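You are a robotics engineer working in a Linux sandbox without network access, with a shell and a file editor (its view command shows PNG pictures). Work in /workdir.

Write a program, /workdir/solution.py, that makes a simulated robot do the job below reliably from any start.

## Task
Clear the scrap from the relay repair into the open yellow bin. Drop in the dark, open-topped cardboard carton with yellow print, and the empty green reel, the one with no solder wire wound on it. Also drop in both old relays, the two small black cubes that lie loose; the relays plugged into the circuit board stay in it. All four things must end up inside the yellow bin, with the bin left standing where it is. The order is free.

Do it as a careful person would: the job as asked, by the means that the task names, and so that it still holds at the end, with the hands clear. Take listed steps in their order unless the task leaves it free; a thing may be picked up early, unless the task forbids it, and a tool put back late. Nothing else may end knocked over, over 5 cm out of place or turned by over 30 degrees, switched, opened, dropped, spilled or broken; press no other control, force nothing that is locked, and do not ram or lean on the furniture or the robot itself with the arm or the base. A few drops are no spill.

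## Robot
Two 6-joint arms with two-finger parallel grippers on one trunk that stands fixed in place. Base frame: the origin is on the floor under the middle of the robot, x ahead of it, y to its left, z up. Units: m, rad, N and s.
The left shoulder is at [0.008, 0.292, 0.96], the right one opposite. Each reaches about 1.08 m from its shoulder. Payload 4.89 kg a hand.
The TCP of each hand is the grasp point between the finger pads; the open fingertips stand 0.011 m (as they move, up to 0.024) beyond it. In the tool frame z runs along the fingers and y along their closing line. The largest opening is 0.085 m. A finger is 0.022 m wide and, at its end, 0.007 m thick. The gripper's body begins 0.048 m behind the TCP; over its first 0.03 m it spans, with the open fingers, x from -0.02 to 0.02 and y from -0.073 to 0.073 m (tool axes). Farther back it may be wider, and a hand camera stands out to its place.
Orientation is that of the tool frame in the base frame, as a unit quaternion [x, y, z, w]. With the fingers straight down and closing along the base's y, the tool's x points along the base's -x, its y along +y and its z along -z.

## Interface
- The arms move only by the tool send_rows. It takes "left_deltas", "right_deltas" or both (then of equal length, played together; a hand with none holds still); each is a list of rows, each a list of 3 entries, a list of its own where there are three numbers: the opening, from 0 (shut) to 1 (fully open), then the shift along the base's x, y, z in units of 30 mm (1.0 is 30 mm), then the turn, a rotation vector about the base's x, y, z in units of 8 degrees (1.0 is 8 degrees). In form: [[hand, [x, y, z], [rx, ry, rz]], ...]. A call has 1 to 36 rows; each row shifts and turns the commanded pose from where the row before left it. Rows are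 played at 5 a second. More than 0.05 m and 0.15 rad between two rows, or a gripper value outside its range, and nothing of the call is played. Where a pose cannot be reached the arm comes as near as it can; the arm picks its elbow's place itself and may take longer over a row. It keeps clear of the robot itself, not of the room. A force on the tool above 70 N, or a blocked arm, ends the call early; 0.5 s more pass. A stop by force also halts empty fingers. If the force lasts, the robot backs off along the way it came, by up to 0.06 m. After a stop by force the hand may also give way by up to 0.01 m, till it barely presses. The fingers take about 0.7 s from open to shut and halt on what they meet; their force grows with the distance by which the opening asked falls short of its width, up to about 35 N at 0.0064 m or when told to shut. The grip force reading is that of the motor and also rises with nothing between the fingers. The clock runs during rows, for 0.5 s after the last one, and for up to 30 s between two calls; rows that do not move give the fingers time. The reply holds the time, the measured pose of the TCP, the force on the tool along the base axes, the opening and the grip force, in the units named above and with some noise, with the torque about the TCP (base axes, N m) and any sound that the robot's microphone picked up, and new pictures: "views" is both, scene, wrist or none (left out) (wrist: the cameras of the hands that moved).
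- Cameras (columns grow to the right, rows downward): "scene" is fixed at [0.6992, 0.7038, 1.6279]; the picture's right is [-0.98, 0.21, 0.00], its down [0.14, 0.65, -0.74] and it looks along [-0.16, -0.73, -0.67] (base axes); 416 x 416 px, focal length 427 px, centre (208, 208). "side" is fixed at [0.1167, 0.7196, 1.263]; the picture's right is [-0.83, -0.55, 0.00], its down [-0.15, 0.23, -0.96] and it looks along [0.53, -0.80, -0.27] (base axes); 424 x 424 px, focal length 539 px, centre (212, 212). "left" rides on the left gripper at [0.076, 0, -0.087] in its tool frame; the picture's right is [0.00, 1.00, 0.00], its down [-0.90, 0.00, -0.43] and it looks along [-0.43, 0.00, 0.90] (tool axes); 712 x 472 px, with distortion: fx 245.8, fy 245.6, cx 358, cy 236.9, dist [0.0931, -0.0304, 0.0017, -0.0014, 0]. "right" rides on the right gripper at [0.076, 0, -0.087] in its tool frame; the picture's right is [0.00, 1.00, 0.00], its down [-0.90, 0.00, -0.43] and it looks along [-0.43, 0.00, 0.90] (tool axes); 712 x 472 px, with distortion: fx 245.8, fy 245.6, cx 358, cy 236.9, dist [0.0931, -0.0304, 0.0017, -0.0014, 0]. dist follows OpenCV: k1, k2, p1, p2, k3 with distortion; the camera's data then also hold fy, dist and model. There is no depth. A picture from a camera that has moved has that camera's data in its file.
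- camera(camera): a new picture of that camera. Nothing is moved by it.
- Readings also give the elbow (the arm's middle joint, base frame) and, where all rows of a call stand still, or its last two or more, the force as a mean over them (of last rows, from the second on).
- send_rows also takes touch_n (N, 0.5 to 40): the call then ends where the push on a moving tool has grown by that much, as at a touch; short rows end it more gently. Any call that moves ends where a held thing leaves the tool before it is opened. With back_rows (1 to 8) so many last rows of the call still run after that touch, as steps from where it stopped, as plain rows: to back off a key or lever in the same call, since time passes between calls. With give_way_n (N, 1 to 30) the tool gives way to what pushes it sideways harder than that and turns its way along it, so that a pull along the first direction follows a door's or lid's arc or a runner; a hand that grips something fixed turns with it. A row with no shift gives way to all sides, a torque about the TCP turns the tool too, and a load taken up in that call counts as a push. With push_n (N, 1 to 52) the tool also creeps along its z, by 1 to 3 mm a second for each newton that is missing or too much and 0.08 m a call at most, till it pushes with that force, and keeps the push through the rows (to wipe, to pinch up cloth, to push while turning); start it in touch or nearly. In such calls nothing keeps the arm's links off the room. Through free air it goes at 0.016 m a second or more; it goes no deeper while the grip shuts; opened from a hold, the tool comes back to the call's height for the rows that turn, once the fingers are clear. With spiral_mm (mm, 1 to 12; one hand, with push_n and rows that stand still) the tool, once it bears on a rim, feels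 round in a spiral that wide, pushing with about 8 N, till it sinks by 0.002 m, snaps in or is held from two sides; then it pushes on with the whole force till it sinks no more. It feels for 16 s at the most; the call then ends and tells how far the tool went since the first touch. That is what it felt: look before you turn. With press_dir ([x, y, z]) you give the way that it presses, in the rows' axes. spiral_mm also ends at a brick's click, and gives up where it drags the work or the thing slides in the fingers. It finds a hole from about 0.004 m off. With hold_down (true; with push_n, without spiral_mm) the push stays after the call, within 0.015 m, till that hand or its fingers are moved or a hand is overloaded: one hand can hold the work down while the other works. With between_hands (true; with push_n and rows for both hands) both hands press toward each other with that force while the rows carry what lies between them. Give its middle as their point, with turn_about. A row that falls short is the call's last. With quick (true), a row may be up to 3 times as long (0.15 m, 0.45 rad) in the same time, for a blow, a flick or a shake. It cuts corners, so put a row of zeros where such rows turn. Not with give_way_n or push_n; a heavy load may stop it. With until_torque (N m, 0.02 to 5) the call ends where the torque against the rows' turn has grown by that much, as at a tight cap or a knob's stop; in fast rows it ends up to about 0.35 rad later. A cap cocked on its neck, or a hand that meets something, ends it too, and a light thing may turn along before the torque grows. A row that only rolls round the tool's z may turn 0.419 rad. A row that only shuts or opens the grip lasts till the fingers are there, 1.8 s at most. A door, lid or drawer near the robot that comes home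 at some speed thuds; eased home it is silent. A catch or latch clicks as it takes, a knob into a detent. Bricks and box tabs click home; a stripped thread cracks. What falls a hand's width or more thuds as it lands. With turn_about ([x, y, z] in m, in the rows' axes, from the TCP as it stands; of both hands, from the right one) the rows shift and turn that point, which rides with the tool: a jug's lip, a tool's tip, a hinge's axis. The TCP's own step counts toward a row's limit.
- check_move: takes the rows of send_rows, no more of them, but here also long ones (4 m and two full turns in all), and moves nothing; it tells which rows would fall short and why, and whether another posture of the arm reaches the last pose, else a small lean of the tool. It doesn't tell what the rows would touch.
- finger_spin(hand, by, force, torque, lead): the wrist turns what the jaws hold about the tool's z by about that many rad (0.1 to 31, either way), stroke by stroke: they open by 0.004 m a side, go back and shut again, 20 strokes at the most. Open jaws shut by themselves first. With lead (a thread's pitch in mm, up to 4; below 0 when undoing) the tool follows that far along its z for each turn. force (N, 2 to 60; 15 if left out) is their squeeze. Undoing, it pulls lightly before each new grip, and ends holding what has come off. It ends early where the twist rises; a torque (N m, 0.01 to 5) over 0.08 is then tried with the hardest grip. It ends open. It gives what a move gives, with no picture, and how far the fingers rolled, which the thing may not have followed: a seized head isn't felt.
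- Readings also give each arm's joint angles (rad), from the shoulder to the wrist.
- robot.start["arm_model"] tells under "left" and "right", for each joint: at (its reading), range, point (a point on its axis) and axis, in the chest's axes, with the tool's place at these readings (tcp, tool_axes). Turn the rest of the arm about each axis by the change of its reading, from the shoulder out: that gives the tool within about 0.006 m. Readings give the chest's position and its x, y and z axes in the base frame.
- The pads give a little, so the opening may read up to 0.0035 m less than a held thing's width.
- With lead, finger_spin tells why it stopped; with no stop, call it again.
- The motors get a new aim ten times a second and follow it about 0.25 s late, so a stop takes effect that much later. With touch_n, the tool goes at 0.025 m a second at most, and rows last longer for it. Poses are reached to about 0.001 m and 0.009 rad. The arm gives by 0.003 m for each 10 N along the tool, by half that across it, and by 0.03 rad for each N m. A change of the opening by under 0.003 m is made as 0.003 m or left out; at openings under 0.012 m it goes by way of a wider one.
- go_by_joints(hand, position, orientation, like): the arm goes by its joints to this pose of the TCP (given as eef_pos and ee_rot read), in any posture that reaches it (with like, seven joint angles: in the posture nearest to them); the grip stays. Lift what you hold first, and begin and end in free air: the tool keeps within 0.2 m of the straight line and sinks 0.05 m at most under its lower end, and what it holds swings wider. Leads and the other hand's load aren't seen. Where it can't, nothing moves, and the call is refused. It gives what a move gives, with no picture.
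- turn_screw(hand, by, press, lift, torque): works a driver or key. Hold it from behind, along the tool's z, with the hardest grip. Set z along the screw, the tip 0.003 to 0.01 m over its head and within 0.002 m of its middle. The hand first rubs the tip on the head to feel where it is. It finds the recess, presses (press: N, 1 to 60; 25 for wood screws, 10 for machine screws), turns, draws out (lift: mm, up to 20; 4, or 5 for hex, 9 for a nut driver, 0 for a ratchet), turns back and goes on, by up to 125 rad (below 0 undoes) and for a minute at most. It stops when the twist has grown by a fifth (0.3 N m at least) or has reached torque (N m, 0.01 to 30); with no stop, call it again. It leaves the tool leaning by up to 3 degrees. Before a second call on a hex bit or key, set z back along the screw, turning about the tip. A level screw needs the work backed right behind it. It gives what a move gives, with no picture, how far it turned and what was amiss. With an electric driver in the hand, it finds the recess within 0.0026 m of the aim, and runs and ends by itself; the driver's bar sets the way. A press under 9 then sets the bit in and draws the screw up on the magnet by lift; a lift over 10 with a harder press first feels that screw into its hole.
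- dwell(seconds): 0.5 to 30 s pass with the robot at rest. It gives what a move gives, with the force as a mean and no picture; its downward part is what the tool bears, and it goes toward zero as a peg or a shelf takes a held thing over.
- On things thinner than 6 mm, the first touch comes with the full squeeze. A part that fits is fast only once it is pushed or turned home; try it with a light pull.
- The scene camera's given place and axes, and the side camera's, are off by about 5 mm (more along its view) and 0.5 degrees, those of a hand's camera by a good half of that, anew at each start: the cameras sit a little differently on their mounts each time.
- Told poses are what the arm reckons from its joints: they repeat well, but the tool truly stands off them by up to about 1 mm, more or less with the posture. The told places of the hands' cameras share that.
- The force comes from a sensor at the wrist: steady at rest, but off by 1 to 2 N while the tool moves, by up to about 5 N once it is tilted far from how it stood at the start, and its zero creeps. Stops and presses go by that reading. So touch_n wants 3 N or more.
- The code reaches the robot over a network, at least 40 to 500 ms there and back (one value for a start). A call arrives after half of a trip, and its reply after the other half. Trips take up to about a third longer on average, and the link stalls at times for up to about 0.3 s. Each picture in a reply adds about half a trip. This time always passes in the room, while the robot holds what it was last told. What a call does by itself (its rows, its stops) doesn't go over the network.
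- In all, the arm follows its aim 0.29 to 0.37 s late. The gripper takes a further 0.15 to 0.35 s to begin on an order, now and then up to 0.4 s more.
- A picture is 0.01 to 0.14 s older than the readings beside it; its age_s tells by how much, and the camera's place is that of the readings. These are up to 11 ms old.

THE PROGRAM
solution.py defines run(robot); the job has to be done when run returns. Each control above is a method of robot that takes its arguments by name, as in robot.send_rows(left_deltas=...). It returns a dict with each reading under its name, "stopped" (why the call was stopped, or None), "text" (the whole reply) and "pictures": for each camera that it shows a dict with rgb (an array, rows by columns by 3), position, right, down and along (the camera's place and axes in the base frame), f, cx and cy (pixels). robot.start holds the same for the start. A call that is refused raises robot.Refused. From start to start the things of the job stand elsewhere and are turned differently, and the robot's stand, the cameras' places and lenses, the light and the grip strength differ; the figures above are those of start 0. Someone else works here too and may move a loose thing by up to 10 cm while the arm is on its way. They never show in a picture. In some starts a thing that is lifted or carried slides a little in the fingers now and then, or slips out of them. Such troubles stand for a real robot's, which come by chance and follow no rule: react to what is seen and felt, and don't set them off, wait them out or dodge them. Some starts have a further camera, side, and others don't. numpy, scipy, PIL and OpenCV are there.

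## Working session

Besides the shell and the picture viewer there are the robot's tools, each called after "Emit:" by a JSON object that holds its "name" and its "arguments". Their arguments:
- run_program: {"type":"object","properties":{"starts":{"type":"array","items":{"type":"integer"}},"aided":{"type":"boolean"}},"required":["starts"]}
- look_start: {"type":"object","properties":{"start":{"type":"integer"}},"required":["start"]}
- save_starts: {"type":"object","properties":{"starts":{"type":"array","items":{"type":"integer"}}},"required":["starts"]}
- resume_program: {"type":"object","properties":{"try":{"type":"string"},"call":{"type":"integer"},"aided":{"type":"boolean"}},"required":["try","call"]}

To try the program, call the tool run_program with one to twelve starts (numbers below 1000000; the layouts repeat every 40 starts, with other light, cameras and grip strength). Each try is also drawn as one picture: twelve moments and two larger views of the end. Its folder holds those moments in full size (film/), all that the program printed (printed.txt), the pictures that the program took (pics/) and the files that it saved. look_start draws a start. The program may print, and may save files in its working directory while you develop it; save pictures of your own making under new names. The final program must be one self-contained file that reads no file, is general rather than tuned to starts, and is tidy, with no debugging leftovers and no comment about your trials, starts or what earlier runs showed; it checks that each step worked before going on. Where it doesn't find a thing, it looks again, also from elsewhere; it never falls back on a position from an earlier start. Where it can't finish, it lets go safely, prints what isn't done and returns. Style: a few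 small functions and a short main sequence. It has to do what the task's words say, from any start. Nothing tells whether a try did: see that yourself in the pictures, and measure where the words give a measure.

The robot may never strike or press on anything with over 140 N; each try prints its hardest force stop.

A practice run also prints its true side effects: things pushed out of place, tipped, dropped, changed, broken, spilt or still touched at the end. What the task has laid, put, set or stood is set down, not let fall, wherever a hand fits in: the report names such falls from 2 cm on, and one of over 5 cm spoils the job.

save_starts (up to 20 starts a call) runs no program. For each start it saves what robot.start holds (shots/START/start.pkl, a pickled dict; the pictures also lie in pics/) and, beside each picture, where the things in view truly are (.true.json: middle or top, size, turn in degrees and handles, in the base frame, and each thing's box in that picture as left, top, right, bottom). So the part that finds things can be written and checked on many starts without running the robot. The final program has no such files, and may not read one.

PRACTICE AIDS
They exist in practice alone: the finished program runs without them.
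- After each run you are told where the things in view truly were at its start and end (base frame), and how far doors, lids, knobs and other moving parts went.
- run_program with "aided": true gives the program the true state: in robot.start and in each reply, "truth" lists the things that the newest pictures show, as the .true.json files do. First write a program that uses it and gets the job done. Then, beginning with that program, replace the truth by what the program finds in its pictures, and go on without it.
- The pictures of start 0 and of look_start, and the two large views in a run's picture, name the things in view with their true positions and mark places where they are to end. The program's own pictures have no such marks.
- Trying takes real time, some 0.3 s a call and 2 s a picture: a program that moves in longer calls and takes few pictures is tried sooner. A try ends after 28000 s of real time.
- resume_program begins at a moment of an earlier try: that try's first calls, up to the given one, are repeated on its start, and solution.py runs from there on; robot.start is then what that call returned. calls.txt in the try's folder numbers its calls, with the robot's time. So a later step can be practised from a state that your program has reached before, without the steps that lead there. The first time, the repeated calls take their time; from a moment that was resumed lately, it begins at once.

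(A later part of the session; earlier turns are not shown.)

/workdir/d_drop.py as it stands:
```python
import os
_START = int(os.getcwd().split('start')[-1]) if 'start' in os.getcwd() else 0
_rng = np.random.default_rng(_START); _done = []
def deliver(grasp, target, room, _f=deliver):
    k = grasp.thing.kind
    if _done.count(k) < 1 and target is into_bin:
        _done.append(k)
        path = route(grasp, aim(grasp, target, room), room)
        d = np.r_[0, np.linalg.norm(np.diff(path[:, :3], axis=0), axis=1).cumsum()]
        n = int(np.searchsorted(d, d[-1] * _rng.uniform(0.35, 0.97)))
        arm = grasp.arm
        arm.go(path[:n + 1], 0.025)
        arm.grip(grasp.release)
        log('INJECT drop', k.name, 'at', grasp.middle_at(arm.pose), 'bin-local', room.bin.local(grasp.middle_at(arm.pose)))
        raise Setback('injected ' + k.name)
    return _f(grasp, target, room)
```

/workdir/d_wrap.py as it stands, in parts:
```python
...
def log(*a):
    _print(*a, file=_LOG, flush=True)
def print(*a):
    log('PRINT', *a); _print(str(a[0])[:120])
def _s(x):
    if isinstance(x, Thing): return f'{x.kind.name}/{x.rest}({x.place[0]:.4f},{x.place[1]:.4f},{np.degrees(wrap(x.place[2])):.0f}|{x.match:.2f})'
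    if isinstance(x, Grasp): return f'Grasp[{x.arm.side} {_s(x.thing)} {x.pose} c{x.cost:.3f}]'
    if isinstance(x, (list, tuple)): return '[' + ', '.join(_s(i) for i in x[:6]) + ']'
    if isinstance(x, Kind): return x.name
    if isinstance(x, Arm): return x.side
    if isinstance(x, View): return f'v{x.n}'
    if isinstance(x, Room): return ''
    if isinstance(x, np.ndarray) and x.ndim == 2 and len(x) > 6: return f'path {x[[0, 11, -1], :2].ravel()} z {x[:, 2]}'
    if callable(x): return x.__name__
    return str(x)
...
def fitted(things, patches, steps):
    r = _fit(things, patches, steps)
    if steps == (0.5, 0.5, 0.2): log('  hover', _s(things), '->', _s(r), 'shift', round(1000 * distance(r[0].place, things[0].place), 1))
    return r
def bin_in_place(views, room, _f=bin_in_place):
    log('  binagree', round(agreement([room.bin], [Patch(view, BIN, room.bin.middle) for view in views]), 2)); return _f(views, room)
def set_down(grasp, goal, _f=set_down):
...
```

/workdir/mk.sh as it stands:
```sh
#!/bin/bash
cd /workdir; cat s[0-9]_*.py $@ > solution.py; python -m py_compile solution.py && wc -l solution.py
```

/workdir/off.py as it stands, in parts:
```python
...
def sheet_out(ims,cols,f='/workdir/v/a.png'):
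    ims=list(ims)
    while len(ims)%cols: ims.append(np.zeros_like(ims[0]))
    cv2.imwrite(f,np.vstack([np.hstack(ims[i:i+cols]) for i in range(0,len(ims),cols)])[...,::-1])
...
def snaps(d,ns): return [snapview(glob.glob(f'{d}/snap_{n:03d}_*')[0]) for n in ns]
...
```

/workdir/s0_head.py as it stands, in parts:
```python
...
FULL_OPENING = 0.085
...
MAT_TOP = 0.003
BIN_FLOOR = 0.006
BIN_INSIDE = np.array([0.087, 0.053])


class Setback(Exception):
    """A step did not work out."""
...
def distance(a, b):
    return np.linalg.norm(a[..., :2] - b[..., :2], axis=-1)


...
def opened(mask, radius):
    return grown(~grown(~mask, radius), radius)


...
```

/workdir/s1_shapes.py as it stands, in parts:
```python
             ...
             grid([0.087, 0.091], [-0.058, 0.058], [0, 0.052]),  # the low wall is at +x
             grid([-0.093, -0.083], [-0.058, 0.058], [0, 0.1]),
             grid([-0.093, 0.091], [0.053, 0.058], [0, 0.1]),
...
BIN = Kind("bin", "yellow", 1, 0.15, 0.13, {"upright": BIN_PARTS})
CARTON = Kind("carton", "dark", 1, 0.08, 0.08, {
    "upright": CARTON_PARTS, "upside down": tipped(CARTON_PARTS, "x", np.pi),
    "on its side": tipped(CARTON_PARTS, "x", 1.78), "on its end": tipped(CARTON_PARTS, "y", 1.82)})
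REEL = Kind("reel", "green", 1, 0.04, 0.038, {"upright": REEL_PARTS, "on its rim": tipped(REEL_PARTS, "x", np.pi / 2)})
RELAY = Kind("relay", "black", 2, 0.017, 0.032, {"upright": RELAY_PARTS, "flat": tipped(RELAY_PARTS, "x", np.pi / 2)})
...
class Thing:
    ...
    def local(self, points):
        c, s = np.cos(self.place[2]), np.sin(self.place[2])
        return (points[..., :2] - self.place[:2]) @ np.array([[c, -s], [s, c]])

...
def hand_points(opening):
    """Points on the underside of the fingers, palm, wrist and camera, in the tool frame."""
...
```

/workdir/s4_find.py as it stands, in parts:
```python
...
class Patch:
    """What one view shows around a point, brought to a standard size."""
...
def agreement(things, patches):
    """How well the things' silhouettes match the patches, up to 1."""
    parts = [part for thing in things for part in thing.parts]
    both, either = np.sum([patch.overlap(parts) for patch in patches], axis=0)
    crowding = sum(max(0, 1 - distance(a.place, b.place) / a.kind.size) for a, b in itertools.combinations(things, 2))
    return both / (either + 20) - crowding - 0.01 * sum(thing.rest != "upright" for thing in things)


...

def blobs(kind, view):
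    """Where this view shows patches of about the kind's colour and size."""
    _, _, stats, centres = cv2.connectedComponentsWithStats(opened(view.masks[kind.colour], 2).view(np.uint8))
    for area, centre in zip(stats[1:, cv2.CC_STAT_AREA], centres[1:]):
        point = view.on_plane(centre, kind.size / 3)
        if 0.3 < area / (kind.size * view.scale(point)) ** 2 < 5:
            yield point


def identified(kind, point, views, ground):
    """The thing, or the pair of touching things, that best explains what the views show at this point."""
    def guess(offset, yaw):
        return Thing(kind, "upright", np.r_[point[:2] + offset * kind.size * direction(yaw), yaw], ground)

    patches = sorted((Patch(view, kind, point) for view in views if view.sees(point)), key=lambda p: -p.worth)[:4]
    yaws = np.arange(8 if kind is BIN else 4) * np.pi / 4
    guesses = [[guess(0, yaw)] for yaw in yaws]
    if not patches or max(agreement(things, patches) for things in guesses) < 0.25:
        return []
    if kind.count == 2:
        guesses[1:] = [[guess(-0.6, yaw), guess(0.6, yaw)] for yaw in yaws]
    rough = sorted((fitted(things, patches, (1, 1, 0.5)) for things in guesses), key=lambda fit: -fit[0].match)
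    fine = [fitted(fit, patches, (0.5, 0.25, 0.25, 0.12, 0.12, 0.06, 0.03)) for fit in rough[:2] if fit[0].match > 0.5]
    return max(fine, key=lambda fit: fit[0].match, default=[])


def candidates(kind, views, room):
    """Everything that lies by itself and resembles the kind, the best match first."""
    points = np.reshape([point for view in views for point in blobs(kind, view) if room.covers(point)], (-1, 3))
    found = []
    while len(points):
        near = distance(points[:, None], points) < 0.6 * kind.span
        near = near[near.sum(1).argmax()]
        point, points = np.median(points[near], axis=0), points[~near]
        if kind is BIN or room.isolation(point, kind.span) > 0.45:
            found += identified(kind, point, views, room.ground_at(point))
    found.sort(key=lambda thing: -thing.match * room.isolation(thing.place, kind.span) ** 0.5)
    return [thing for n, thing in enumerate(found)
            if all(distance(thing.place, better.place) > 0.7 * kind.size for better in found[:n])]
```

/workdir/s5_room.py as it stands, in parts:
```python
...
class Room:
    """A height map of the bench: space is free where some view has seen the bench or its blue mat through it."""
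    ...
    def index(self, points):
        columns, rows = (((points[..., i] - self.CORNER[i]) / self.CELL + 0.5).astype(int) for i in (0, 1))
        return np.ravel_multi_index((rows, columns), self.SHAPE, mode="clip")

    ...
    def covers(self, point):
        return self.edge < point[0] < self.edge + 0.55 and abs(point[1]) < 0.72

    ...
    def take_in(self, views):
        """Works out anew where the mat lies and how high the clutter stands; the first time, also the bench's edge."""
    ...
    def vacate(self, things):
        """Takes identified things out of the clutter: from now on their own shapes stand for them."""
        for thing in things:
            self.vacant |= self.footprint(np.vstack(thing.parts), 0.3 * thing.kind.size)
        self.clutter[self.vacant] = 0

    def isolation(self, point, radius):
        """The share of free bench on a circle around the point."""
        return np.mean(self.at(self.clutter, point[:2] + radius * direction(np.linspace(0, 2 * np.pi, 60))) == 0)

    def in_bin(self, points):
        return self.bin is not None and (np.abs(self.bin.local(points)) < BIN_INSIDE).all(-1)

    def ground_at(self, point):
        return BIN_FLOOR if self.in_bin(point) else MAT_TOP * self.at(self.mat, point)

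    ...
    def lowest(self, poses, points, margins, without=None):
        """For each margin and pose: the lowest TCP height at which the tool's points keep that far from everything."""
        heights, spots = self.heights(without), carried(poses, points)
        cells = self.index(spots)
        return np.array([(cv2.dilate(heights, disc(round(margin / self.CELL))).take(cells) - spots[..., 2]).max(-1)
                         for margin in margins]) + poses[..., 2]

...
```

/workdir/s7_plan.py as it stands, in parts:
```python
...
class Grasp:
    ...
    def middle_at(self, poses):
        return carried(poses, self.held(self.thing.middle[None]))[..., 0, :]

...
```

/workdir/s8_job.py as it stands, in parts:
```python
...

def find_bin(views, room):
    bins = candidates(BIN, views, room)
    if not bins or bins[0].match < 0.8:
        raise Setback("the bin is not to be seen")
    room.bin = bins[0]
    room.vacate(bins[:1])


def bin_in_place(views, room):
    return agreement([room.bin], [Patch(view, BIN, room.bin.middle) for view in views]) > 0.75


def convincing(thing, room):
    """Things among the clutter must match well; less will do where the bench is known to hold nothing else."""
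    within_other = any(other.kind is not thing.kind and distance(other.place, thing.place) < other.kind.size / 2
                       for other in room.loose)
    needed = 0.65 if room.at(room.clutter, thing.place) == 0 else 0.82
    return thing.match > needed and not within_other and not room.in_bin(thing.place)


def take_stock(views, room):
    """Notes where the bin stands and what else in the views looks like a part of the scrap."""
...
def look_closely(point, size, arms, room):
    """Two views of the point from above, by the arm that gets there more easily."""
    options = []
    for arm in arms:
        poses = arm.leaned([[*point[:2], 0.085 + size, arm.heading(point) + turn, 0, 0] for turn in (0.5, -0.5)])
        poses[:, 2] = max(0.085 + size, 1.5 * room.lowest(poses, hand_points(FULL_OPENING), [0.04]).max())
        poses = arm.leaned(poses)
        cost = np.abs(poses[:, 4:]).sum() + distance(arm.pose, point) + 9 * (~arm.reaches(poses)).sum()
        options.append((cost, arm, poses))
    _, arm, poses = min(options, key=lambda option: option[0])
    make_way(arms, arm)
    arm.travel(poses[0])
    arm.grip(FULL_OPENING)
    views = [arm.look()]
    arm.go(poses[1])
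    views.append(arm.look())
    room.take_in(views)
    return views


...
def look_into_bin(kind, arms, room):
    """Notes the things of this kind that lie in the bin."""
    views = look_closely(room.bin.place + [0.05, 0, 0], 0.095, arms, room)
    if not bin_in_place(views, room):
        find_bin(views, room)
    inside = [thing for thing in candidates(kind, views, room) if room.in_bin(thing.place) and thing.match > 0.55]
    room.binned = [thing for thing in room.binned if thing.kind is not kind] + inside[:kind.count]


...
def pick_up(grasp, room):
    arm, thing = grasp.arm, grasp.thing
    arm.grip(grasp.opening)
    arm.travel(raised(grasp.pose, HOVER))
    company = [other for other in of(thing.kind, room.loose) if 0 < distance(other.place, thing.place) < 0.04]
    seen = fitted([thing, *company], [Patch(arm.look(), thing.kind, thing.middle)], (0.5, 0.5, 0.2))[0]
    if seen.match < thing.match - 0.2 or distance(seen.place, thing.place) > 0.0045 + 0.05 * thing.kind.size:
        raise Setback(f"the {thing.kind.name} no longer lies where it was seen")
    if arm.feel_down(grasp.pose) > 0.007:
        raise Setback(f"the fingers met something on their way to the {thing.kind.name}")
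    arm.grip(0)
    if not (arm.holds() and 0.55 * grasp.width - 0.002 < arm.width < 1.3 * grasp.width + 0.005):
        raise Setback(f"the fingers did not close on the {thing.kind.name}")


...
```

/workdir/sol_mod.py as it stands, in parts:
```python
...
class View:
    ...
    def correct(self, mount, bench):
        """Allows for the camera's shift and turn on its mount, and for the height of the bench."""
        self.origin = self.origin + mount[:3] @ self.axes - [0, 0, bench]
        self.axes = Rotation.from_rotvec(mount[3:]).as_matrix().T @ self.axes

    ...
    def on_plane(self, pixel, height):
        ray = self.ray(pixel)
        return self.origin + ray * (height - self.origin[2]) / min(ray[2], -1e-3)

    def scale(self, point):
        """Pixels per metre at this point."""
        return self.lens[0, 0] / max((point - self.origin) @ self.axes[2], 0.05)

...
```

Emit:
{"name": "run_program", "arguments": {"starts": [200,201,202,203,204,205,206,207]}}

```text
start 200: the program ran to its end; ended at 655 s after 311 calls; force stops 0; side effects: none; picture: runs/013_start200/film.png
truly, at the start (base frame, m): box of wood screws middle [0.701, -0.47, 0.876], turned 173.0 degrees; scrap parts bin middle [0.625, 0.296, 0.9], turned 122.0 degrees; empty reel middle [0.742, -0.186, 0.862], turned -34.0 degrees; old relay middle [0.844, -0.004, 0.861], turned 15.0 degrees; old relay middle [0.866, -0.002, 0.861], turned -135.0 degrees
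truly, at the end (base frame, m): box of wood screws middle [0.624, 0.296, 0.891], turned -150.0 degrees; scrap parts bin middle [0.625, 0.296, 0.9], turned 122.0 degrees; empty reel middle [0.678, 0.341, 0.865], turned -16.0 degrees; old relay middle [0.666, 0.374, 0.862], turned 106.0 degrees; old relay middle [0.688, 0.309, 0.862], turned 169.0 degrees
truly, parts that move: test key slides from 0 (shut) to 2 (open) mm: -0 at the start, -0 to -0 on the way, -0 at the end; meter dial turns from 0 (shut) to 120 (open) degrees: 0 at the start, 0 to 0 on the way, 0 at the end; black tweezers leg turns from 0 (shut) to 2 (open) degrees: -0 at the start, -0 to -0 on the way, -0 at the end; cover flap turns from 0 (shut) to 110 (open) degrees: -0 at the start, -0 to -0 on the way, -0 at the end; key ring turns from -70 (shut) to 70 (open) degrees: -0 at the start, -0 to -0 on the way, -0 at the end; heat dial turns from 0 (shut) to 270 (open) degrees: 108 at the start, 108 to 108 on the way, 108 at the end
Setback: injected relay.
Setback: injected reel.
Setback: the reel no longer lies where it was seen.
Setback: the reel no longer lies where it was seen.
Setback: the right arm did not arrive: stopped in row 8 (right hand): the held thing left the tool; the commanded pose i
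Setback: injected carton.
Setback: the left arm did not arrive: stopped in row 12 (left hand): the held thing left the tool; the commanded pose is
All four things are in the bin.

start 201: the program ran to its end; ended at 381 s after 161 calls; force stops 0; side effects: none; picture: runs/013_start201/film.png
truly, at the start (base frame, m): box of wood screws middle [0.511, -0.206, 0.876], turned -56.0 degrees; scrap parts bin middle [0.534, 0.304, 0.9], turned -160.0 degrees; empty reel middle [0.553, 0.059, 0.862], turned -66.0 degrees; old relay middle [0.794, -0.054, 0.861], turned 15.0 degrees; old relay middle [0.816, -0.052, 0.861], turned -135.0 degrees; red test clip middle [0.762, -0.278, 0.858], turned -90.0 degrees; test key middle [0.834, -0.402, 0.878], slid to -0.0 (shut 0.0, open 0.002); old toothbrush middle [0.85, -0.206, 0.861], turned -118.0 degrees; relay tester middle [0.85, -0.375, 0.868], turned -90.0 degrees; red meter lead middle [0.783, -0.465, 0.853]; twin-core board lead middle [0.876, -0.309, 0.855]; new relay middle [0.786, 0.047, 0.863], turned -96.0 degrees
truly, at the end (base frame, m): box of wood screws middle [0.537, 0.297, 0.895], turned 112.0 degrees; scrap parts bin middle [0.534, 0.304, 0.9], turned -160.0 degrees; empty reel middle [0.533, 0.245, 0.865], turned 80.0 degrees; old relay middle [0.497, 0.353, 0.862], turned -101.0 degrees; old relay middle [0.53, 0.365, 0.862], turned -162.0 degrees
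truly, parts that move: test key slides from 0 (shut) to 2 (open) mm: -0 at the start, -0 to -0 on the way, -0 at the end; meter dial turns from 0 (shut) to 120 (open) degrees: 0 at the start, 0 to 0 on the way, 0 at the end; volt dial turns from 0 (shut) to 270 (open) degrees: 0 at the start, 0 to 0 on the way, 0 at the end; key ring turns from -70 (shut) to 70 (open) degrees: -0 at the start, -0 to -0 on the way, -0 at the end; black tweezers leg turns from 0 (shut) to 2 (open) degrees: -0 at the start, -0 to -0 on the way, -0 at the end; cover flap turns from 0 (shut) to 110 (open) degrees: -0 at the start, -0 to -0 on the way, -0 at the end; preheater power key slides from 0 (shut) to 2 (open) mm: -0 at the start, -0 to -0 on the way, -0 at the end; station power key slides from 0 (shut) to 2 (open) mm: -0 at the start, -0 to -0 on the way, -0 at the end
Setback: injected relay.
Setback: injected reel.
Setback: injected carton.
All four things are in the bin.

start 202: the program ran to its end; ended at 478 s after 215 calls; force stops 0; side effects: none; picture: runs/013_start202/film.png
truly, at the start (base frame, m): box of wood screws middle [0.557, -0.334, 0.876], turned -4.0 degrees; scrap parts bin middle [0.579, 0.319, 0.9], turned -178.0 degrees; empty reel middle [0.571, -0.141, 0.862], turned 0.0 degrees; old relay middle [0.794, -0.003, 0.861], turned 15.0 degrees; old relay middle [0.816, -0.001, 0.861], turned -135.0 degrees; new relay middle [0.786, 0.097, 0.863], turned -96.0 degrees; new relay middle [0.806, 0.095, 0.863], turned -96.0 degrees; control board middle [0.815, 0.119, 0.869], turned -96.0 degrees; lacquer brush middle [0.848, 0.278, 0.854], turned 2.0 degrees; flux brush middle [0.848, 0.298, 0.854], turned 2.0 degrees
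truly, at the end (base frame, m): box of wood screws middle [0.586, 0.318, 0.908], turned -81.0 degrees; scrap parts bin middle [0.581, 0.318, 0.9], turned -177.0 degrees; empty reel middle [0.577, 0.353, 0.865], turned -10.0 degrees; old relay middle [0.611, 0.386, 0.862], turned -21.0 degrees; old relay middle [0.559, 0.383, 0.862], turned 145.0 degrees
truly, parts that move: test key slides from 0 (shut) to 2 (open) mm: -0 at the start, -0 to -0 on the way, -0 at the end; meter dial turns from 0 (shut) to 120 (open) degrees: 0 at the start, 0 to 0 on the way, 0 at the end; volt dial turns from 0 (shut) to 270 (open) degrees: 0 at the start, 0 to 0 on the way, 0 at the end; black tweezers leg turns from 0 (shut) to 2 (open) degrees: -0 at the start, -0 to -0 on the way, -0 at the end; key ring turns from -70 (shut) to 70 (open) degrees: -0 at the start, -0 to -0 on the way, -0 at the end; station power key slides from 0 (shut) to 2 (open) mm: -0 at the start, -0 to -0 on the way, -0 at the end; heat dial turns from 0 (shut) to 270 (open) degrees: 108 at the start, 108 to 108 on the way, 108 at the end; cover flap turns from 0 (shut) to 110 (open) degrees: -0 at the start, -0 to -0 on the way, -0 at the end
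Setback: injected relay.
Setback: injected reel.
Setback: the reel no longer lies where it was seen.
Setback: injected carton.
All four things are in the bin.

start 203: the program ran to its end; ended at 503 s after 225 calls; force stops 0; side effects: none; picture: runs/013_start203/film.png
truly, at the start (base frame, m): box of wood screws middle [0.769, -0.402, 0.876], turned -82.0 degrees; scrap parts bin middle [0.657, 0.18, 0.9], turned 2.0 degrees; empty reel middle [0.769, 0.177, 0.862], turned -173.0 degrees; old relay middle [0.894, 0.046, 0.861], turned 15.0 degrees; old relay middle [0.916, 0.048, 0.861], turned -135.0 degrees
truly, at the end (base frame, m): box of wood screws middle [0.659, 0.185, 0.891], turned -85.0 degrees; scrap parts bin middle [0.657, 0.18, 0.9], turned 2.0 degrees; empty reel middle [0.666, 0.111, 0.865], turned -152.0 degrees; old relay middle [0.634, 0.099, 0.862], turned 177.0 degrees; old relay middle [0.705, 0.106, 0.862], turned 176.0 degrees
truly, parts that move: test key slides from 0 (shut) to 2 (open) mm: -0 at the start, -0 to -0 on the way, -0 at the end; cover flap turns from 0 (shut) to 110 (open) degrees: -0 at the start, -0 to -0 on the way, -0 at the end; black tweezers leg turns from 0 (shut) to 2 (open) degrees: -0 at the start, -0 to -0 on the way, -0 at the end; key ring turns from -70 (shut) to 70 (open) degrees: -0 at the start, -0 to -0 on the way, -0 at the end; meter dial turns from 0 (shut) to 120 (open) degrees: 0 at the start, 0 to 0 on the way, 0 at the end
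Setback: injected relay.
Setback: the reel no longer lies where it was seen.
Setback: injected reel.
Setback: injected carton.
All four things are in the bin.

start 204: the program ran to its end; ended at 460 s after 220 calls; force stops 0; side effects: none; picture: runs/013_start204/film.png
truly, at the start (base frame, m): box of wood screws middle [0.589, -0.174, 0.876], turned -109.0 degrees; scrap parts bin middle [0.527, 0.211, 0.9], turned -75.0 degrees; empty reel middle [0.688, -0.205, 0.862], turned 145.0 degrees; old relay middle [0.794, -0.054, 0.861], turned 15.0 degrees; old relay middle [0.816, -0.052, 0.861], turned -135.0 degrees; new relay middle [0.786, 0.047, 0.863], turned -96.0 degrees; new relay middle [0.806, 0.045, 0.863], turned -96.0 degrees; control board middle [0.815, 0.069, 0.869], turned -96.0 degrees
truly, at the end (base frame, m): box of wood screws middle [0.532, 0.21, 0.897], turned -161.0 degrees; scrap parts bin middle [0.527, 0.211, 0.9], turned -75.0 degrees; empty reel middle [0.5, 0.18, 0.865], turned 76.0 degrees; old relay middle [0.467, 0.212, 0.862], turned 68.0 degrees; old relay middle [0.462, 0.172, 0.862], turned 105.0 degrees
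truly, parts that move: test key slides from 0 (shut) to 2 (open) mm: -0 at the start, -0 to -0 on the way, -0 at the end; meter dial turns from 0 (shut) to 120 (open) degrees: 0 at the start, 0 to 0 on the way, 0 at the end; volt dial turns from 0 (shut) to 270 (open) degrees: 0 at the start, 0 to 0 on the way, 0 at the end; key ring turns from -70 (shut) to 70 (open) degrees: -0 at the start, -0 to -0 on the way, -0 at the end; black tweezers leg turns from 0 (shut) to 2 (open) degrees: -0 at the start, -0 to -0 on the way, -0 at the end; cover flap turns from 0 (shut) to 110 (open) degrees: -0 at the start, -0 to -0 on the way, -0 at the end; preheater power key slides from 0 (shut) to 2 (open) mm: -0 at the start, -0 to -0 on the way, -0 at the end; station power key slides from 0 (shut) to 2 (open) mm: -0 at the start, -0 to -0 on the way, -0 at the end
Setback: injected relay.
Setback: the left arm did not arrive: stopped in row 23 (left hand): the held thing left the tool; the commanded pose is
Setback: the left arm did not arrive: stopped in row 8 (left hand): the held thing left the tool; the commanded pose is 
All four things are in the bin.

start 205: the program ran to its end; ended at 957 s after 483 calls; force stops 0; side effects: none; picture: runs/013_start205/film.png
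truly, at the start (base frame, m): box of wood screws middle [0.568, -0.334, 0.876], turned 67.0 degrees; scrap parts bin middle [0.645, 0.126, 0.9], turned 131.0 degrees; empty reel middle [0.594, -0.068, 0.862], turned 52.0 degrees; old relay middle [0.844, -0.004, 0.861], turned 15.0 degrees; old relay middle [0.866, -0.002, 0.861], turned -135.0 degrees; red test clip middle [0.812, -0.228, 0.858], turned -90.0 degrees
truly, at the end (base frame, m): box of wood screws middle [0.643, 0.054, 0.976], turned 44.0 degrees; scrap parts bin middle [0.645, 0.126, 0.9], turned 131.0 degrees; empty reel middle [0.659, 0.158, 0.865], turned 32.0 degrees; old relay middle [0.692, 0.144, 0.862], turned -70.0 degrees; old relay middle [0.685, 0.184, 0.862], turned -73.0 degrees
truly, parts that move: test key slides from 0 (shut) to 2 (open) mm: -0 at the start, -0 to -0 on the way, -0 at the end; meter dial turns from 0 (shut) to 120 (open) degrees: 0 at the start, 0 to 0 on the way, 0 at the end; black tweezers leg turns from 0 (shut) to 2 (open) degrees: -0 at the start, -0 to -0 on the way, -0 at the end; cover flap turns from 0 (shut) to 110 (open) degrees: -0 at the start, -0 to -0 on the way, -0 at the end; key ring turns from -70 (shut) to 70 (open) degrees: -0 at the start, -0 to -0 on the way, -0 at the end; curing start key slides from 0 (shut) to 2 (open) mm: -0 at the start, -0 to -0 on the way, -0 at the end; heat dial turns from 0 (shut) to 270 (open) degrees: 108 at the start, 108 to 108 on the way, 108 at the end; station power key slides from 0 (shut) to 2 (open) mm: -0 at the start, -0 to -0 on the way, -0 at the end
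Setback: injected relay.
Setback: injected reel.
Setback: injected carton.
Setback: the carton no longer lies where it was seen.
Setback: the bin is not to be seen.
Setback: the bin is not to be seen.
Setback: the bin is not to be seen.
Setback: the bin is not to be seen.
Setback: the bin is not to be seen.
Setback: the bin is not to be seen.
Setback: the bin is not to be seen.
Setback: the bin is not to be seen.
Not done, not seen in the bin: carton.

start 206: the program ran to its end; ended at 356 s after 163 calls; force stops 0; side effects: none; picture: runs/013_start206/film.png
truly, at the start (base frame, m): box of wood screws middle [0.76, -0.008, 0.876], turned -174.0 degrees; scrap parts bin middle [0.641, 0.404, 0.9], turned -73.0 degrees; empty reel middle [0.692, 0.154, 0.862], turned -111.0 degrees; old relay middle [0.894, 0.046, 0.861], turned 15.0 degrees; old relay middle [0.916, 0.048, 0.861], turned -135.0 degrees; red test clip middle [0.862, -0.178, 0.858], turned -90.0 degrees
truly, at the end (base frame, m): box of wood screws middle [0.599, 0.414, 0.892], turned -164.0 degrees; scrap parts bin middle [0.634, 0.405, 0.9], turned -74.0 degrees; empty reel middle [0.578, 0.352, 0.865], turned -148.0 degrees; old relay middle [0.573, 0.375, 0.863], turned 175.0 degrees; old relay middle [0.557, 0.39, 0.862], turned -75.0 degrees
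truly, parts that move: test key slides from 0 (shut) to 2 (open) mm: -0 at the start, -0 to -0 on the way, -0 at the end; cover flap turns from 0 (shut) to 110 (open) degrees: -0 at the start, -0 to -0 on the way, -0 at the end; black tweezers leg turns from 0 (shut) to 2 (open) degrees: -0 at the start, -0 to -0 on the way, -0 at the end; key ring turns from -70 (shut) to 70 (open) degrees: -0 at the start, -0 to -0 on the way, -0 at the end; preheater power key slides from 0 (shut) to 2 (open) mm: -0 at the start, -0 to -0 on the way, -0 at the end
Setback: injected relay.
Setback: injected reel.
Setback: injected carton.
All four things are in the bin.

start 207: the program ran to its end; ended at 440 s after 188 calls; force stops 0; side effects: none; picture: runs/013_start207/film.png
truly, at the start (base frame, m): box of wood screws middle [0.561, -0.298, 0.876], turned 30.0 degrees; scrap parts bin middle [0.671, 0.267, 0.9], turned -13.0 degrees; empty reel middle [0.737, 0.067, 0.862], turned -74.0 degrees; old relay middle [0.844, -0.054, 0.861], turned 15.0 degrees; old relay middle [0.866, -0.052, 0.861], turned -135.0 degrees
truly, at the end (base frame, m): box of wood screws middle [0.676, 0.26, 0.901], turned 115.0 degrees; scrap parts bin middle [0.672, 0.266, 0.9], turned -12.0 degrees; empty reel middle [0.675, 0.195, 0.865], turned -175.0 degrees; old relay middle [0.703, 0.214, 0.862], turned -122.0 degrees; old relay middle [0.617, 0.203, 0.862], turned 115.0 degrees
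truly, parts that move: test key slides from 0 (shut) to 2 (open) mm: -0 at the start, -0 to -0 on the way, -0 at the end; meter dial turns from 0 (shut) to 120 (open) degrees: 0 at the start, 0 to 0 on the way, 0 at the end; key ring turns from -70 (shut) to 70 (open) degrees: -0 at the start, -0 to -0 on the way, -0 at the end; cover flap turns from 0 (shut) to 110 (open) degrees: -0 at the start, -0 to -0 on the way, -0 at the end; black tweezers leg turns from 0 (shut) to 2 (open) degrees: -0 at the start, -0 to -0 on the way, -0 at the end
Setback: injected relay.
Setback: injected reel.
Setback: injected carton.
All four things are in the bin.
```

```bash
cd /workdir; grep -h INJECT runs/013_*/log.txt | cut -c1-120 | awk '{print}' | grep carton; grep -A14 "INJECT drop carton" runs/013_start205/log.txt | cut -c1-260; cat > q.py <<'E'
from off import *
ims=[]
for s in (202,205,207,206):
    fs=sorted(glob.glob(f'runs/013_start{s}/snap_*'))
    L=open(f'runs/013_start{s}/log.txt').read().split('INJECT drop carton')[1]
    n=int(L.split('look v')[1].split()[0]) if s==205 else len(fs)-2
    ims+=[v.rgb[:380,100:620] for v in snaps(f'runs/013_start{s}',[n,n+1])]
sheet_out(ims[::2]+ims[1::2],4)
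E
python q.py
```

```text
INJECT drop carton at [ 0.694 -0.159  0.076] bin-local [-0.184 -0.422]
INJECT drop carton at [0.553 0.114 0.173] bin-local [-0.187  0.044]
INJECT drop carton at [0.6   0.239 0.172] bin-local [-0.085 -0.018]
INJECT drop carton at [ 0.724 -0.095  0.072] bin-local [0.276 0.057]
INJECT drop carton at [0.629 0.046 0.172] bin-local [-0.069 -0.051]
INJECT drop carton at [0.656 0.414 0.172] bin-local [-0.017 -0.002]
INJECT drop carton at [0.625 0.245 0.173] bin-local [ 0.029 -0.041]
INJECT drop carton at [0.629 0.046 0.172] bin-local [-0.069 -0.051]
PRINT Setback: injected carton.
  send right 3 {} [ 0.698  0.129  0.179  1.049 -0.005 -0.003] w 0.0851 F [-1.1, -0.5, -0.7]  
  look v37 right [ 0.698  0.129  0.179  1.049 -0.002 -0.004] t 382.4
  look v38 right [ 0.698  0.129  0.18   0.06   0.    -0.004] t 386.7
  binagree 0.83
candidates [carton, [v37, v38], ] -> [carton/on its side(0.6165,-0.0344,134|0.77), carton/on its side(1.0917,0.0507,76|0.60)] 0.4s
  send right 3 {} [ 0.63   0.046  0.167  0.997 -0.     0.004] w 0.0851 F [-0.9, -0.3, -0.7]  
  look v39 right [ 0.63   0.046  0.167  0.997 -0.     0.004] t 393.4
  look v40 right [0.629 0.046 0.167 0.008 0.006 0.002] t 397.7
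candidates [carton, [v39, v40], ] -> [carton/on its end(0.6745,0.0565,43|0.69), carton/upside down(0.9833,-0.1081,135|0.62)] 0.4s
examine [carton, [0.629 0.046 0.   ], [right, left], ] -> [carton/on its end(0.6745,0.0565,43|0.69)] 1.0s
best_plan [[carton/on its end(0.6745,0.0565,43|0.69)], [right, left], , 0.0] -> [Grasp[right carton/on its end(0.6745,0.0565,43|0.69) [0.674 0.056 0.097 0.749 0.    0.   ] c0.000], into_bin] 1.9s
  send right 3 {} [0.629 0.046 0.167 0.01  0.006 0.002] w 0.0851 F [-1.2, 0.1, 0.0]  
  look v41 right [ 0.674  0.057  0.155  0.738 -0.004  0.005] t 406.0
```

View /workdir/v/a.png

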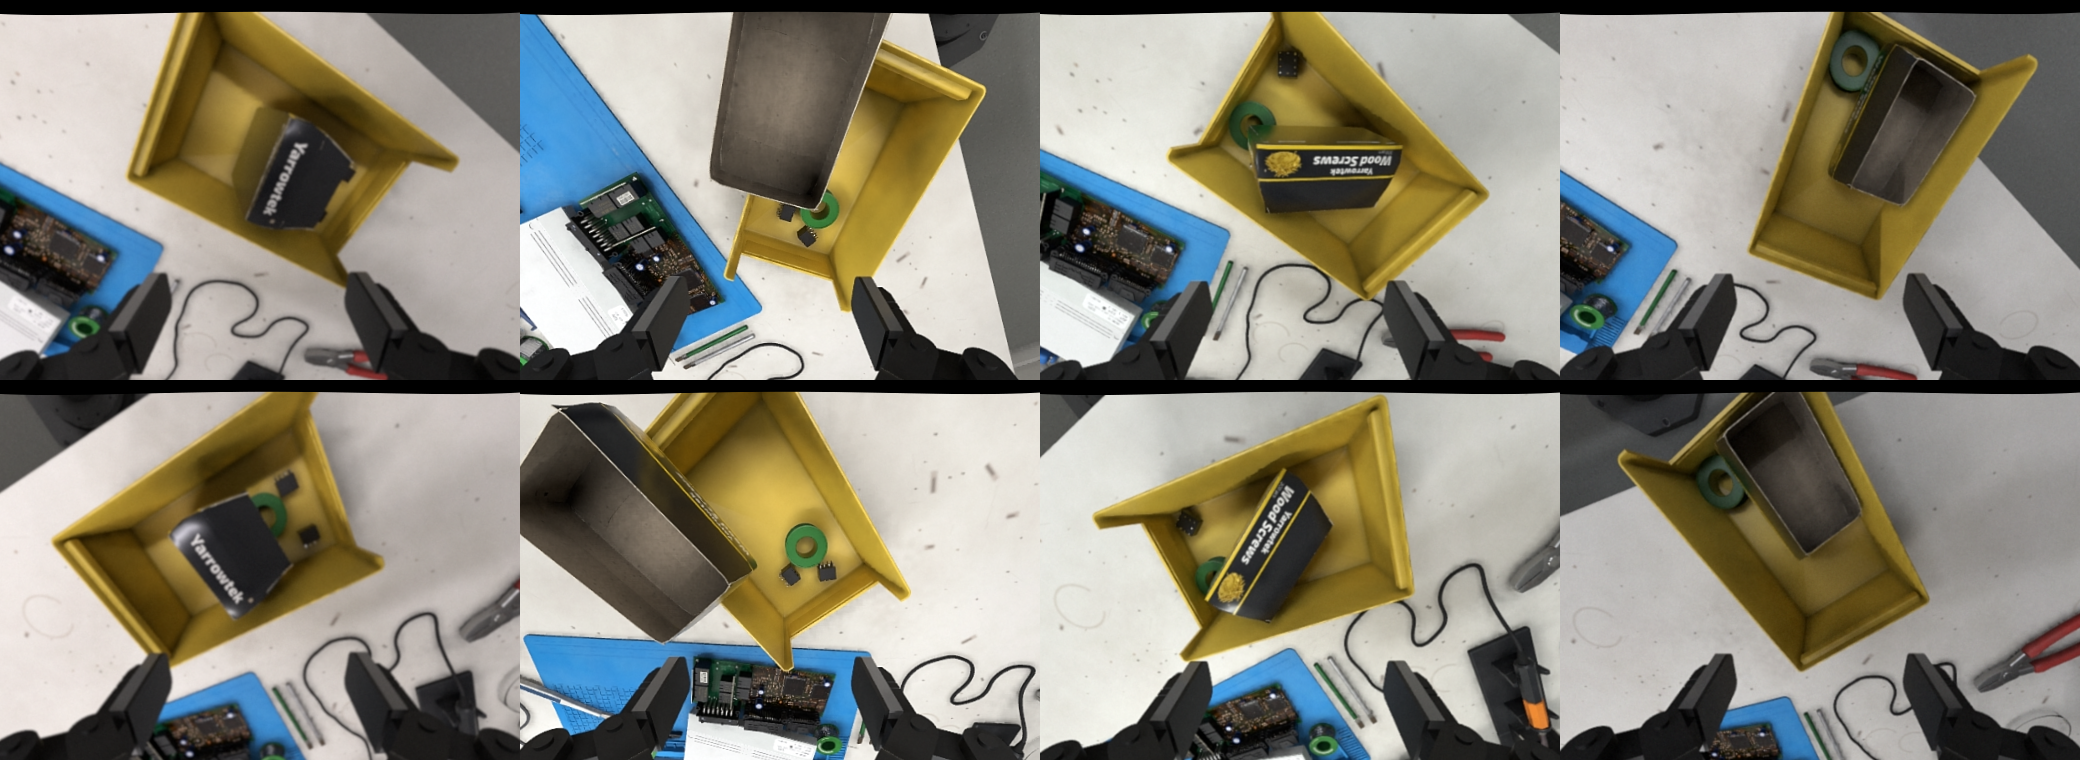

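```bash
cd /workdir; for s in 200 202; do echo == $s; sed -n '/INJECT drop reel/,/INJECT drop carton/p' runs/013_start$s/log.txt | grep -E "INJECT|examine|hover|PRINT|setdown" | sed 's/\[right, left\], //' | cut -c1-170 | head -14; done; grep -h -E "INJECT drop re" runs/013_*/log.txt | cut -c13-100
python - <<'E'
s=open('s0_head.py').read()
s=s.replace("BIN_FLOOR = 0.006\n","BIN_FLOOR = 0.006\nBIN_RIM = 0.1\n")
open('s0_head.py','w').write(s)
s=open('s1_shapes.py').read()
s=s.replace("[0, 0.1])","[0, BIN_RIM])")
open('s1_shapes.py','w').write(s)
s=open('s4_find.py').read()
a=s.index("def blobs"); b=s.index("def identified"); c=s.index("def candidates")
s=s[:a]+'''def blobs(kind, view, level):
    """Where this view shows patches of about the kind's colour and size, if they stand at this level."""
    _, _, stats, centres = cv2.connectedComponentsWithStats(opened(view.masks[kind.colour], 2).view(np.uint8))
    for area, centre in zip(stats[1:, cv2.CC_STAT_AREA], centres[1:]):
        point = view.on_plane(centre, level + kind.size / 3)
        if 0.3 < area / (kind.size * view.scale(point)) ** 2 < 5:
            yield point


def sightings(kind, views, level):
    """The blobs of all the views, those that lie together taken as one."""
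    points = np.reshape([point for view in views for point in blobs(kind, view, level)], (-1, 3))
    while len(points):
        near = distance(points[:, None], points) < 0.6 * kind.span
        near = near[near.sum(1).argmax()]
        yield np.median(points[near], axis=0)
        points = points[~near]


'''+s[b:c]+'''def candidates(kind, views, room):
    """Everything that lies by itself and resembles the kind, the best match first."""
    spots = [(point, room.ground_at(point)) for point in sightings(kind, views, 0)
             if room.covers(point) and (kind is BIN or room.isolation(point, kind.span) > 0.45)]
    if kind is CARTON:  # it is big enough to come to rest on the bin's rim
        spots += [(point, BIN_RIM) for point in sightings(kind, views, BIN_RIM) if room.in_bin(point, margin=0.04)]
    found = [thing for point, ground in spots for thing in identified(kind, point, views, ground)]
    found.sort(key=lambda thing: -thing.match * room.isolation(thing.place, kind.span) ** 0.5)
    return [thing for n, thing in enumerate(found) if all(
        distance(thing.place, other.place) > 0.7 * kind.size + abs(thing.ground - other.ground) for other in found[:n])]
'''
open('s4_find.py','w').write(s)
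s=open('s5_room.py').read()
s=s.replace('''    def in_bin(self, points):
        return self.bin is not None and (np.abs(self.bin.local(points)) < BIN_INSIDE).all(-1)
''','''    def in_bin(self, points, margin=0.0):
        return self.bin is not None and (np.abs(self.bin.local(points)) < BIN_INSIDE + margin).all(-1)

    def bin_holds(self, thing):
        return self.in_bin(thing.place) and thing.ground < BIN_RIM
''')
open('s5_room.py','w').write(s)
s=open('s8_job.py').read()
s=s.replace("room.in_bin(thing.place)","room.bin_holds(thing)")
s=s.replace('''def find_bin(views, room):
    bins = candidates(BIN, views, room)
    if not bins or bins[0].match < 0.8:
        raise Setback("the bin is not to be seen")
    room.bin = bins[0]
    room.vacate(bins[:1])


def bin_in_place(views, room):
    return agreement([room.bin], [Patch(view, BIN, room.bin.middle) for view in views]) > 0.75
''','''def bin_in_place(views, room):
    return room.bin is not None and agreement([room.bin], [Patch(view, BIN, room.bin.middle) for view in views]) > 0.75


def find_bin(views, room):
    bins = candidates(BIN, views, room)
    if bins and bins[0].match > 0.8:
        room.bin = bins[0]
        room.vacate(bins[:1])
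    elif not bin_in_place(views, room):
        raise Setback("the bin is not to be seen")
''')
s=s.replace('''        poses[:, 2] = max(0.085 + size, 1.5 * room.lowest(poses, hand_points(FULL_OPENING), [0.04]).max())
''','''        poses[:, 2] = size + max(0.085, 1.4 * room.lowest(poses, hand_points(FULL_OPENING), [0.04]).max())
''')
s=s.replace("room.bin.place + [0.05, 0, 0], 0.095, arms","room.bin.place + [0.05, 0, 0], max(kind.size, 0.025), arms")
open('s8_job.py','w').write(s)
s=open('d_wrap.py').read()
s=s.replace("    log('  binagree'","    room.bin and log('  binagree'")
s=s.replace("{x.kind.name}/{x.rest}(","{x.kind.name}/{x.rest}{\"^\" * (x.ground > 0.05)}(")
open('d_wrap.py','w').write(s)
s=open('d_drop.py').read()
s=s.replace("_done.count(k) < 1 and","_done.count(k) < {RELAY: 0, REEL: 0, CARTON: 1}[k] and")
s=s.replace("        arm = grasp.arm\n","        arm = grasp.arm\n        n = int(np.argmax(room.in_bin(grasp.middle_at(path), _rng.uniform(-0.005, 0.03))))\n")
open('d_drop.py','w').write(s)
E
./mk.sh d_wrap.py d_drop.py; awk 'length>120' s[0-9]_*.py; cat > q.py <<'E'
from off import *
d='runs/013_start205'
vs=snaps(d,range(10)); L=open(d+'/log.txt').read()
import re
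m=re.search(r'calibrate .*?-> \[\[\[(.*?)\]\], (\S+)\]',L,re.S); M=np.array(m.group(1).replace('[',' ').replace(']',' ').split(),float).reshape(2,6); b=float(m.group(2))
for i,v in enumerate(vs): v.correct(M[i//5],b)
room=Room(); take_stock(vs,room); print(room.bin.place,[(t.kind.name,t.match) for t in room.loose])
for ns in ([37,38],[39,40]):
    w=snaps(d,ns); room.take_in(w); print([(t.rest,t.ground,t.place.round(3).tolist(),round(t.match,2)) for t in candidates(CARTON,w,room)])
E
python q.py
```

```text
== 200
INJECT drop reel at [0.662 0.218 0.139] bin-local [-0.012 -0.085]
PRINT Setback: injected reel.
examine [reel, [0.662 0.218 0.   ], ] -> [reel/upright(0.6613,0.2188,-11|0.76)] 0.7s
  hover [reel/upright(0.6613,0.2188,-11|0.76)] -> [reel/upright(0.6597,0.2188,-4|0.42)] shift 1.6
PRINT Setback: the reel no longer lies where it was seen.
examine [reel, [0.661 0.218 0.   ], ] -> [reel/upright(0.6616,0.2185,-11|0.75)] 0.8s
  hover [reel/upright(0.6616,0.2185,-11|0.75)] -> [reel/upright(0.6600,0.2185,-27|0.43)] shift 1.6
PRINT Setback: the reel no longer lies where it was seen.
examine [reel, [0.662 0.219 0.   ], ] -> [reel/upright(0.6615,0.2187,35|0.75)] 0.8s
  hover [reel/upright(0.6615,0.2187,35|0.75)] -> [reel/upright(0.6575,0.2211,40|0.92)] shift 4.7
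PRINT Setback: the right arm did not arrive: stopped in row 8 (right hand): the held thing left the tool; the commanded pose is now the measured one.
examine [reel, [0.661 0.231 0.   ], ] -> [reel/upright(0.6744,0.2138,32|0.75)] 0.7s
  hover [reel/upright(0.6744,0.2138,32|0.75)] -> [reel/upright(0.6744,0.2138,25|0.89)] shift 0.0
  setdown reel above 1 True
== 202
INJECT drop reel at [0.566 0.168 0.139] bin-local [-0.154  0.02 ]
PRINT Setback: injected reel.
examine [reel, [0.566 0.168 0.   ], ] -> [reel/upright(0.5663,0.1698,0|0.91)] 0.8s
  hover [reel/upright(0.5663,0.1698,0|0.91)] -> [reel/upright(0.5663,0.1698,0|0.00)] shift 0.0
PRINT Setback: the reel no longer lies where it was seen.
examine [reel, [0.566 0.17  0.   ], ] -> [reel/upright(0.4906,0.1975,23|0.90)] 1.4s
  hover [reel/upright(0.4906,0.1975,23|0.90)] -> [reel/upright(0.4906,0.1975,0|0.91)] shift 0.0
  setdown reel above 14 True
examine [carton, [ 0.558 -0.334 -0.048], ] -> [carton/upright(0.5580,-0.3344,-4|0.91)] 1.3s
  hover [carton/upright(0.5580,-0.3344,-4|0.91)] -> [carton/upright(0.5580,-0.3344,-4|0.91)] shift 0.0
INJECT drop carton at [0.6   0.239 0.172] bin-local [-0.085 -0.018]
relay at [0.688 0.238 0.13 ] bin-local [ 0.021 -0.082]
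reel at [0.662 0.218 0.139] bin-local [-0.012 -0.085]
relay at [0.483 0.35  0.129] bin-local [0.058 0.033]
reel at [0.536 0.216 0.139] bin-local [-0.085  0.026]
relay at [0.61  0.107 0.03 ] bin-local [-0.218 -0.022]
reel at [0.566 0.168 0.139] bin-local [-0.154  0.02 ]
relay at [0.671 0.085 0.083] bin-local [0.094 0.01 ]
reel at [0.664 0.143 0.138] bin-local [0.036 0.005]
relay at [0.55  0.082 0.117] bin-local [0.006 0.131]
relay at [0.678 0.167 0.129] bin-local [0.048 0.008]
reel at [0.613 0.021 0.138] bin-local [-0.097 -0.059]
relay at [0.604 0.386 0.131] bin-local [0.041 0.009]
reel at [0.649 0.281 0.143] bin-local [0.03  0.123]
relay at [ 0.66  -0.071  0.029] bin-local [0.33  0.063]
reel at [0.655 0.143 0.09 ] bin-local [0.122 0.01 ]
1111 solution.py
[0.6 0.1 0.7] [('relay', np.float64(0.84318269602163)), ('relay', np.float64(0.84318269602163)), ('reel', np.float64(0.9202834366696191)), ('carton', np.float64(0.911890243902439))]
[('upright', 0.1, [0.646, 0.054, 0.761], np.float64(0.93)), ('upright', 0.1, [0.779, 0.12, 1.455], np.float64(0.82))]
[('upright', 0.1, [0.647, 0.056, 0.771], np.float64(0.87)), ('upside down', np.float64(0.003), [0.983, -0.108, 2.356], np.float64(0.62))]
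```

```bash
cd /workdir; python - <<'E'
s=open('s4_find.py').read()
a=s.index("    spots = [(point, room.ground_at"); b=s.index("    found.sort(")
s=s[:a]+'''    found = []
    for point in sightings(kind, views, 0):
        if room.covers(point) and (kind is BIN or room.isolation(point, kind.span) > 0.45):
            found += identified(kind, point, views, room.ground_at(point))
    for point in sightings(kind, views, BIN_RIM):
        if kind is CARTON and room.in_bin(point, 0.05):  # it is big enough to come to rest on the bin's rim
            found += [thing for thing in identified(kind, point, views, BIN_RIM) if room.in_bin(thing.place, 0.015)]
'''+s[b:]
open('s4_find.py','w').write(s)
s=open('s8_job.py').read()
s=s.replace("thing.middle)], (0.5, 0.5, 0.2))[0]","thing.middle)], (1, 0.5, 0.5, 0.2))[0]")
s=s.replace("seen.match < thing.match - 0.2 or","seen.match < thing.match / 2 or")
open('s8_job.py','w').write(s)
s=open('d_wrap.py').read()
s=s.replace("steps == (0.5, 0.5, 0.2)","steps == (1, 0.5, 0.5, 0.2)")
open('d_wrap.py','w').write(s)
E
./mk.sh d_wrap.py d_drop.py; awk 'length>120' s[0-9]_*.py; python q.py
```

```text
1113 solution.py
[0.6 0.1 0.7] [('relay', np.float64(0.84318269602163)), ('relay', np.float64(0.84318269602163)), ('reel', np.float64(0.9202834366696191)), ('carton', np.float64(0.911890243902439))]
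[('upright', 0.1, [0.646, 0.054, 0.761], np.float64(0.93))]
[('upright', 0.1, [0.647, 0.056, 0.771], np.float64(0.87)), ('upside down', np.float64(0.003), [0.983, -0.108, 2.356], np.float64(0.62))]
```

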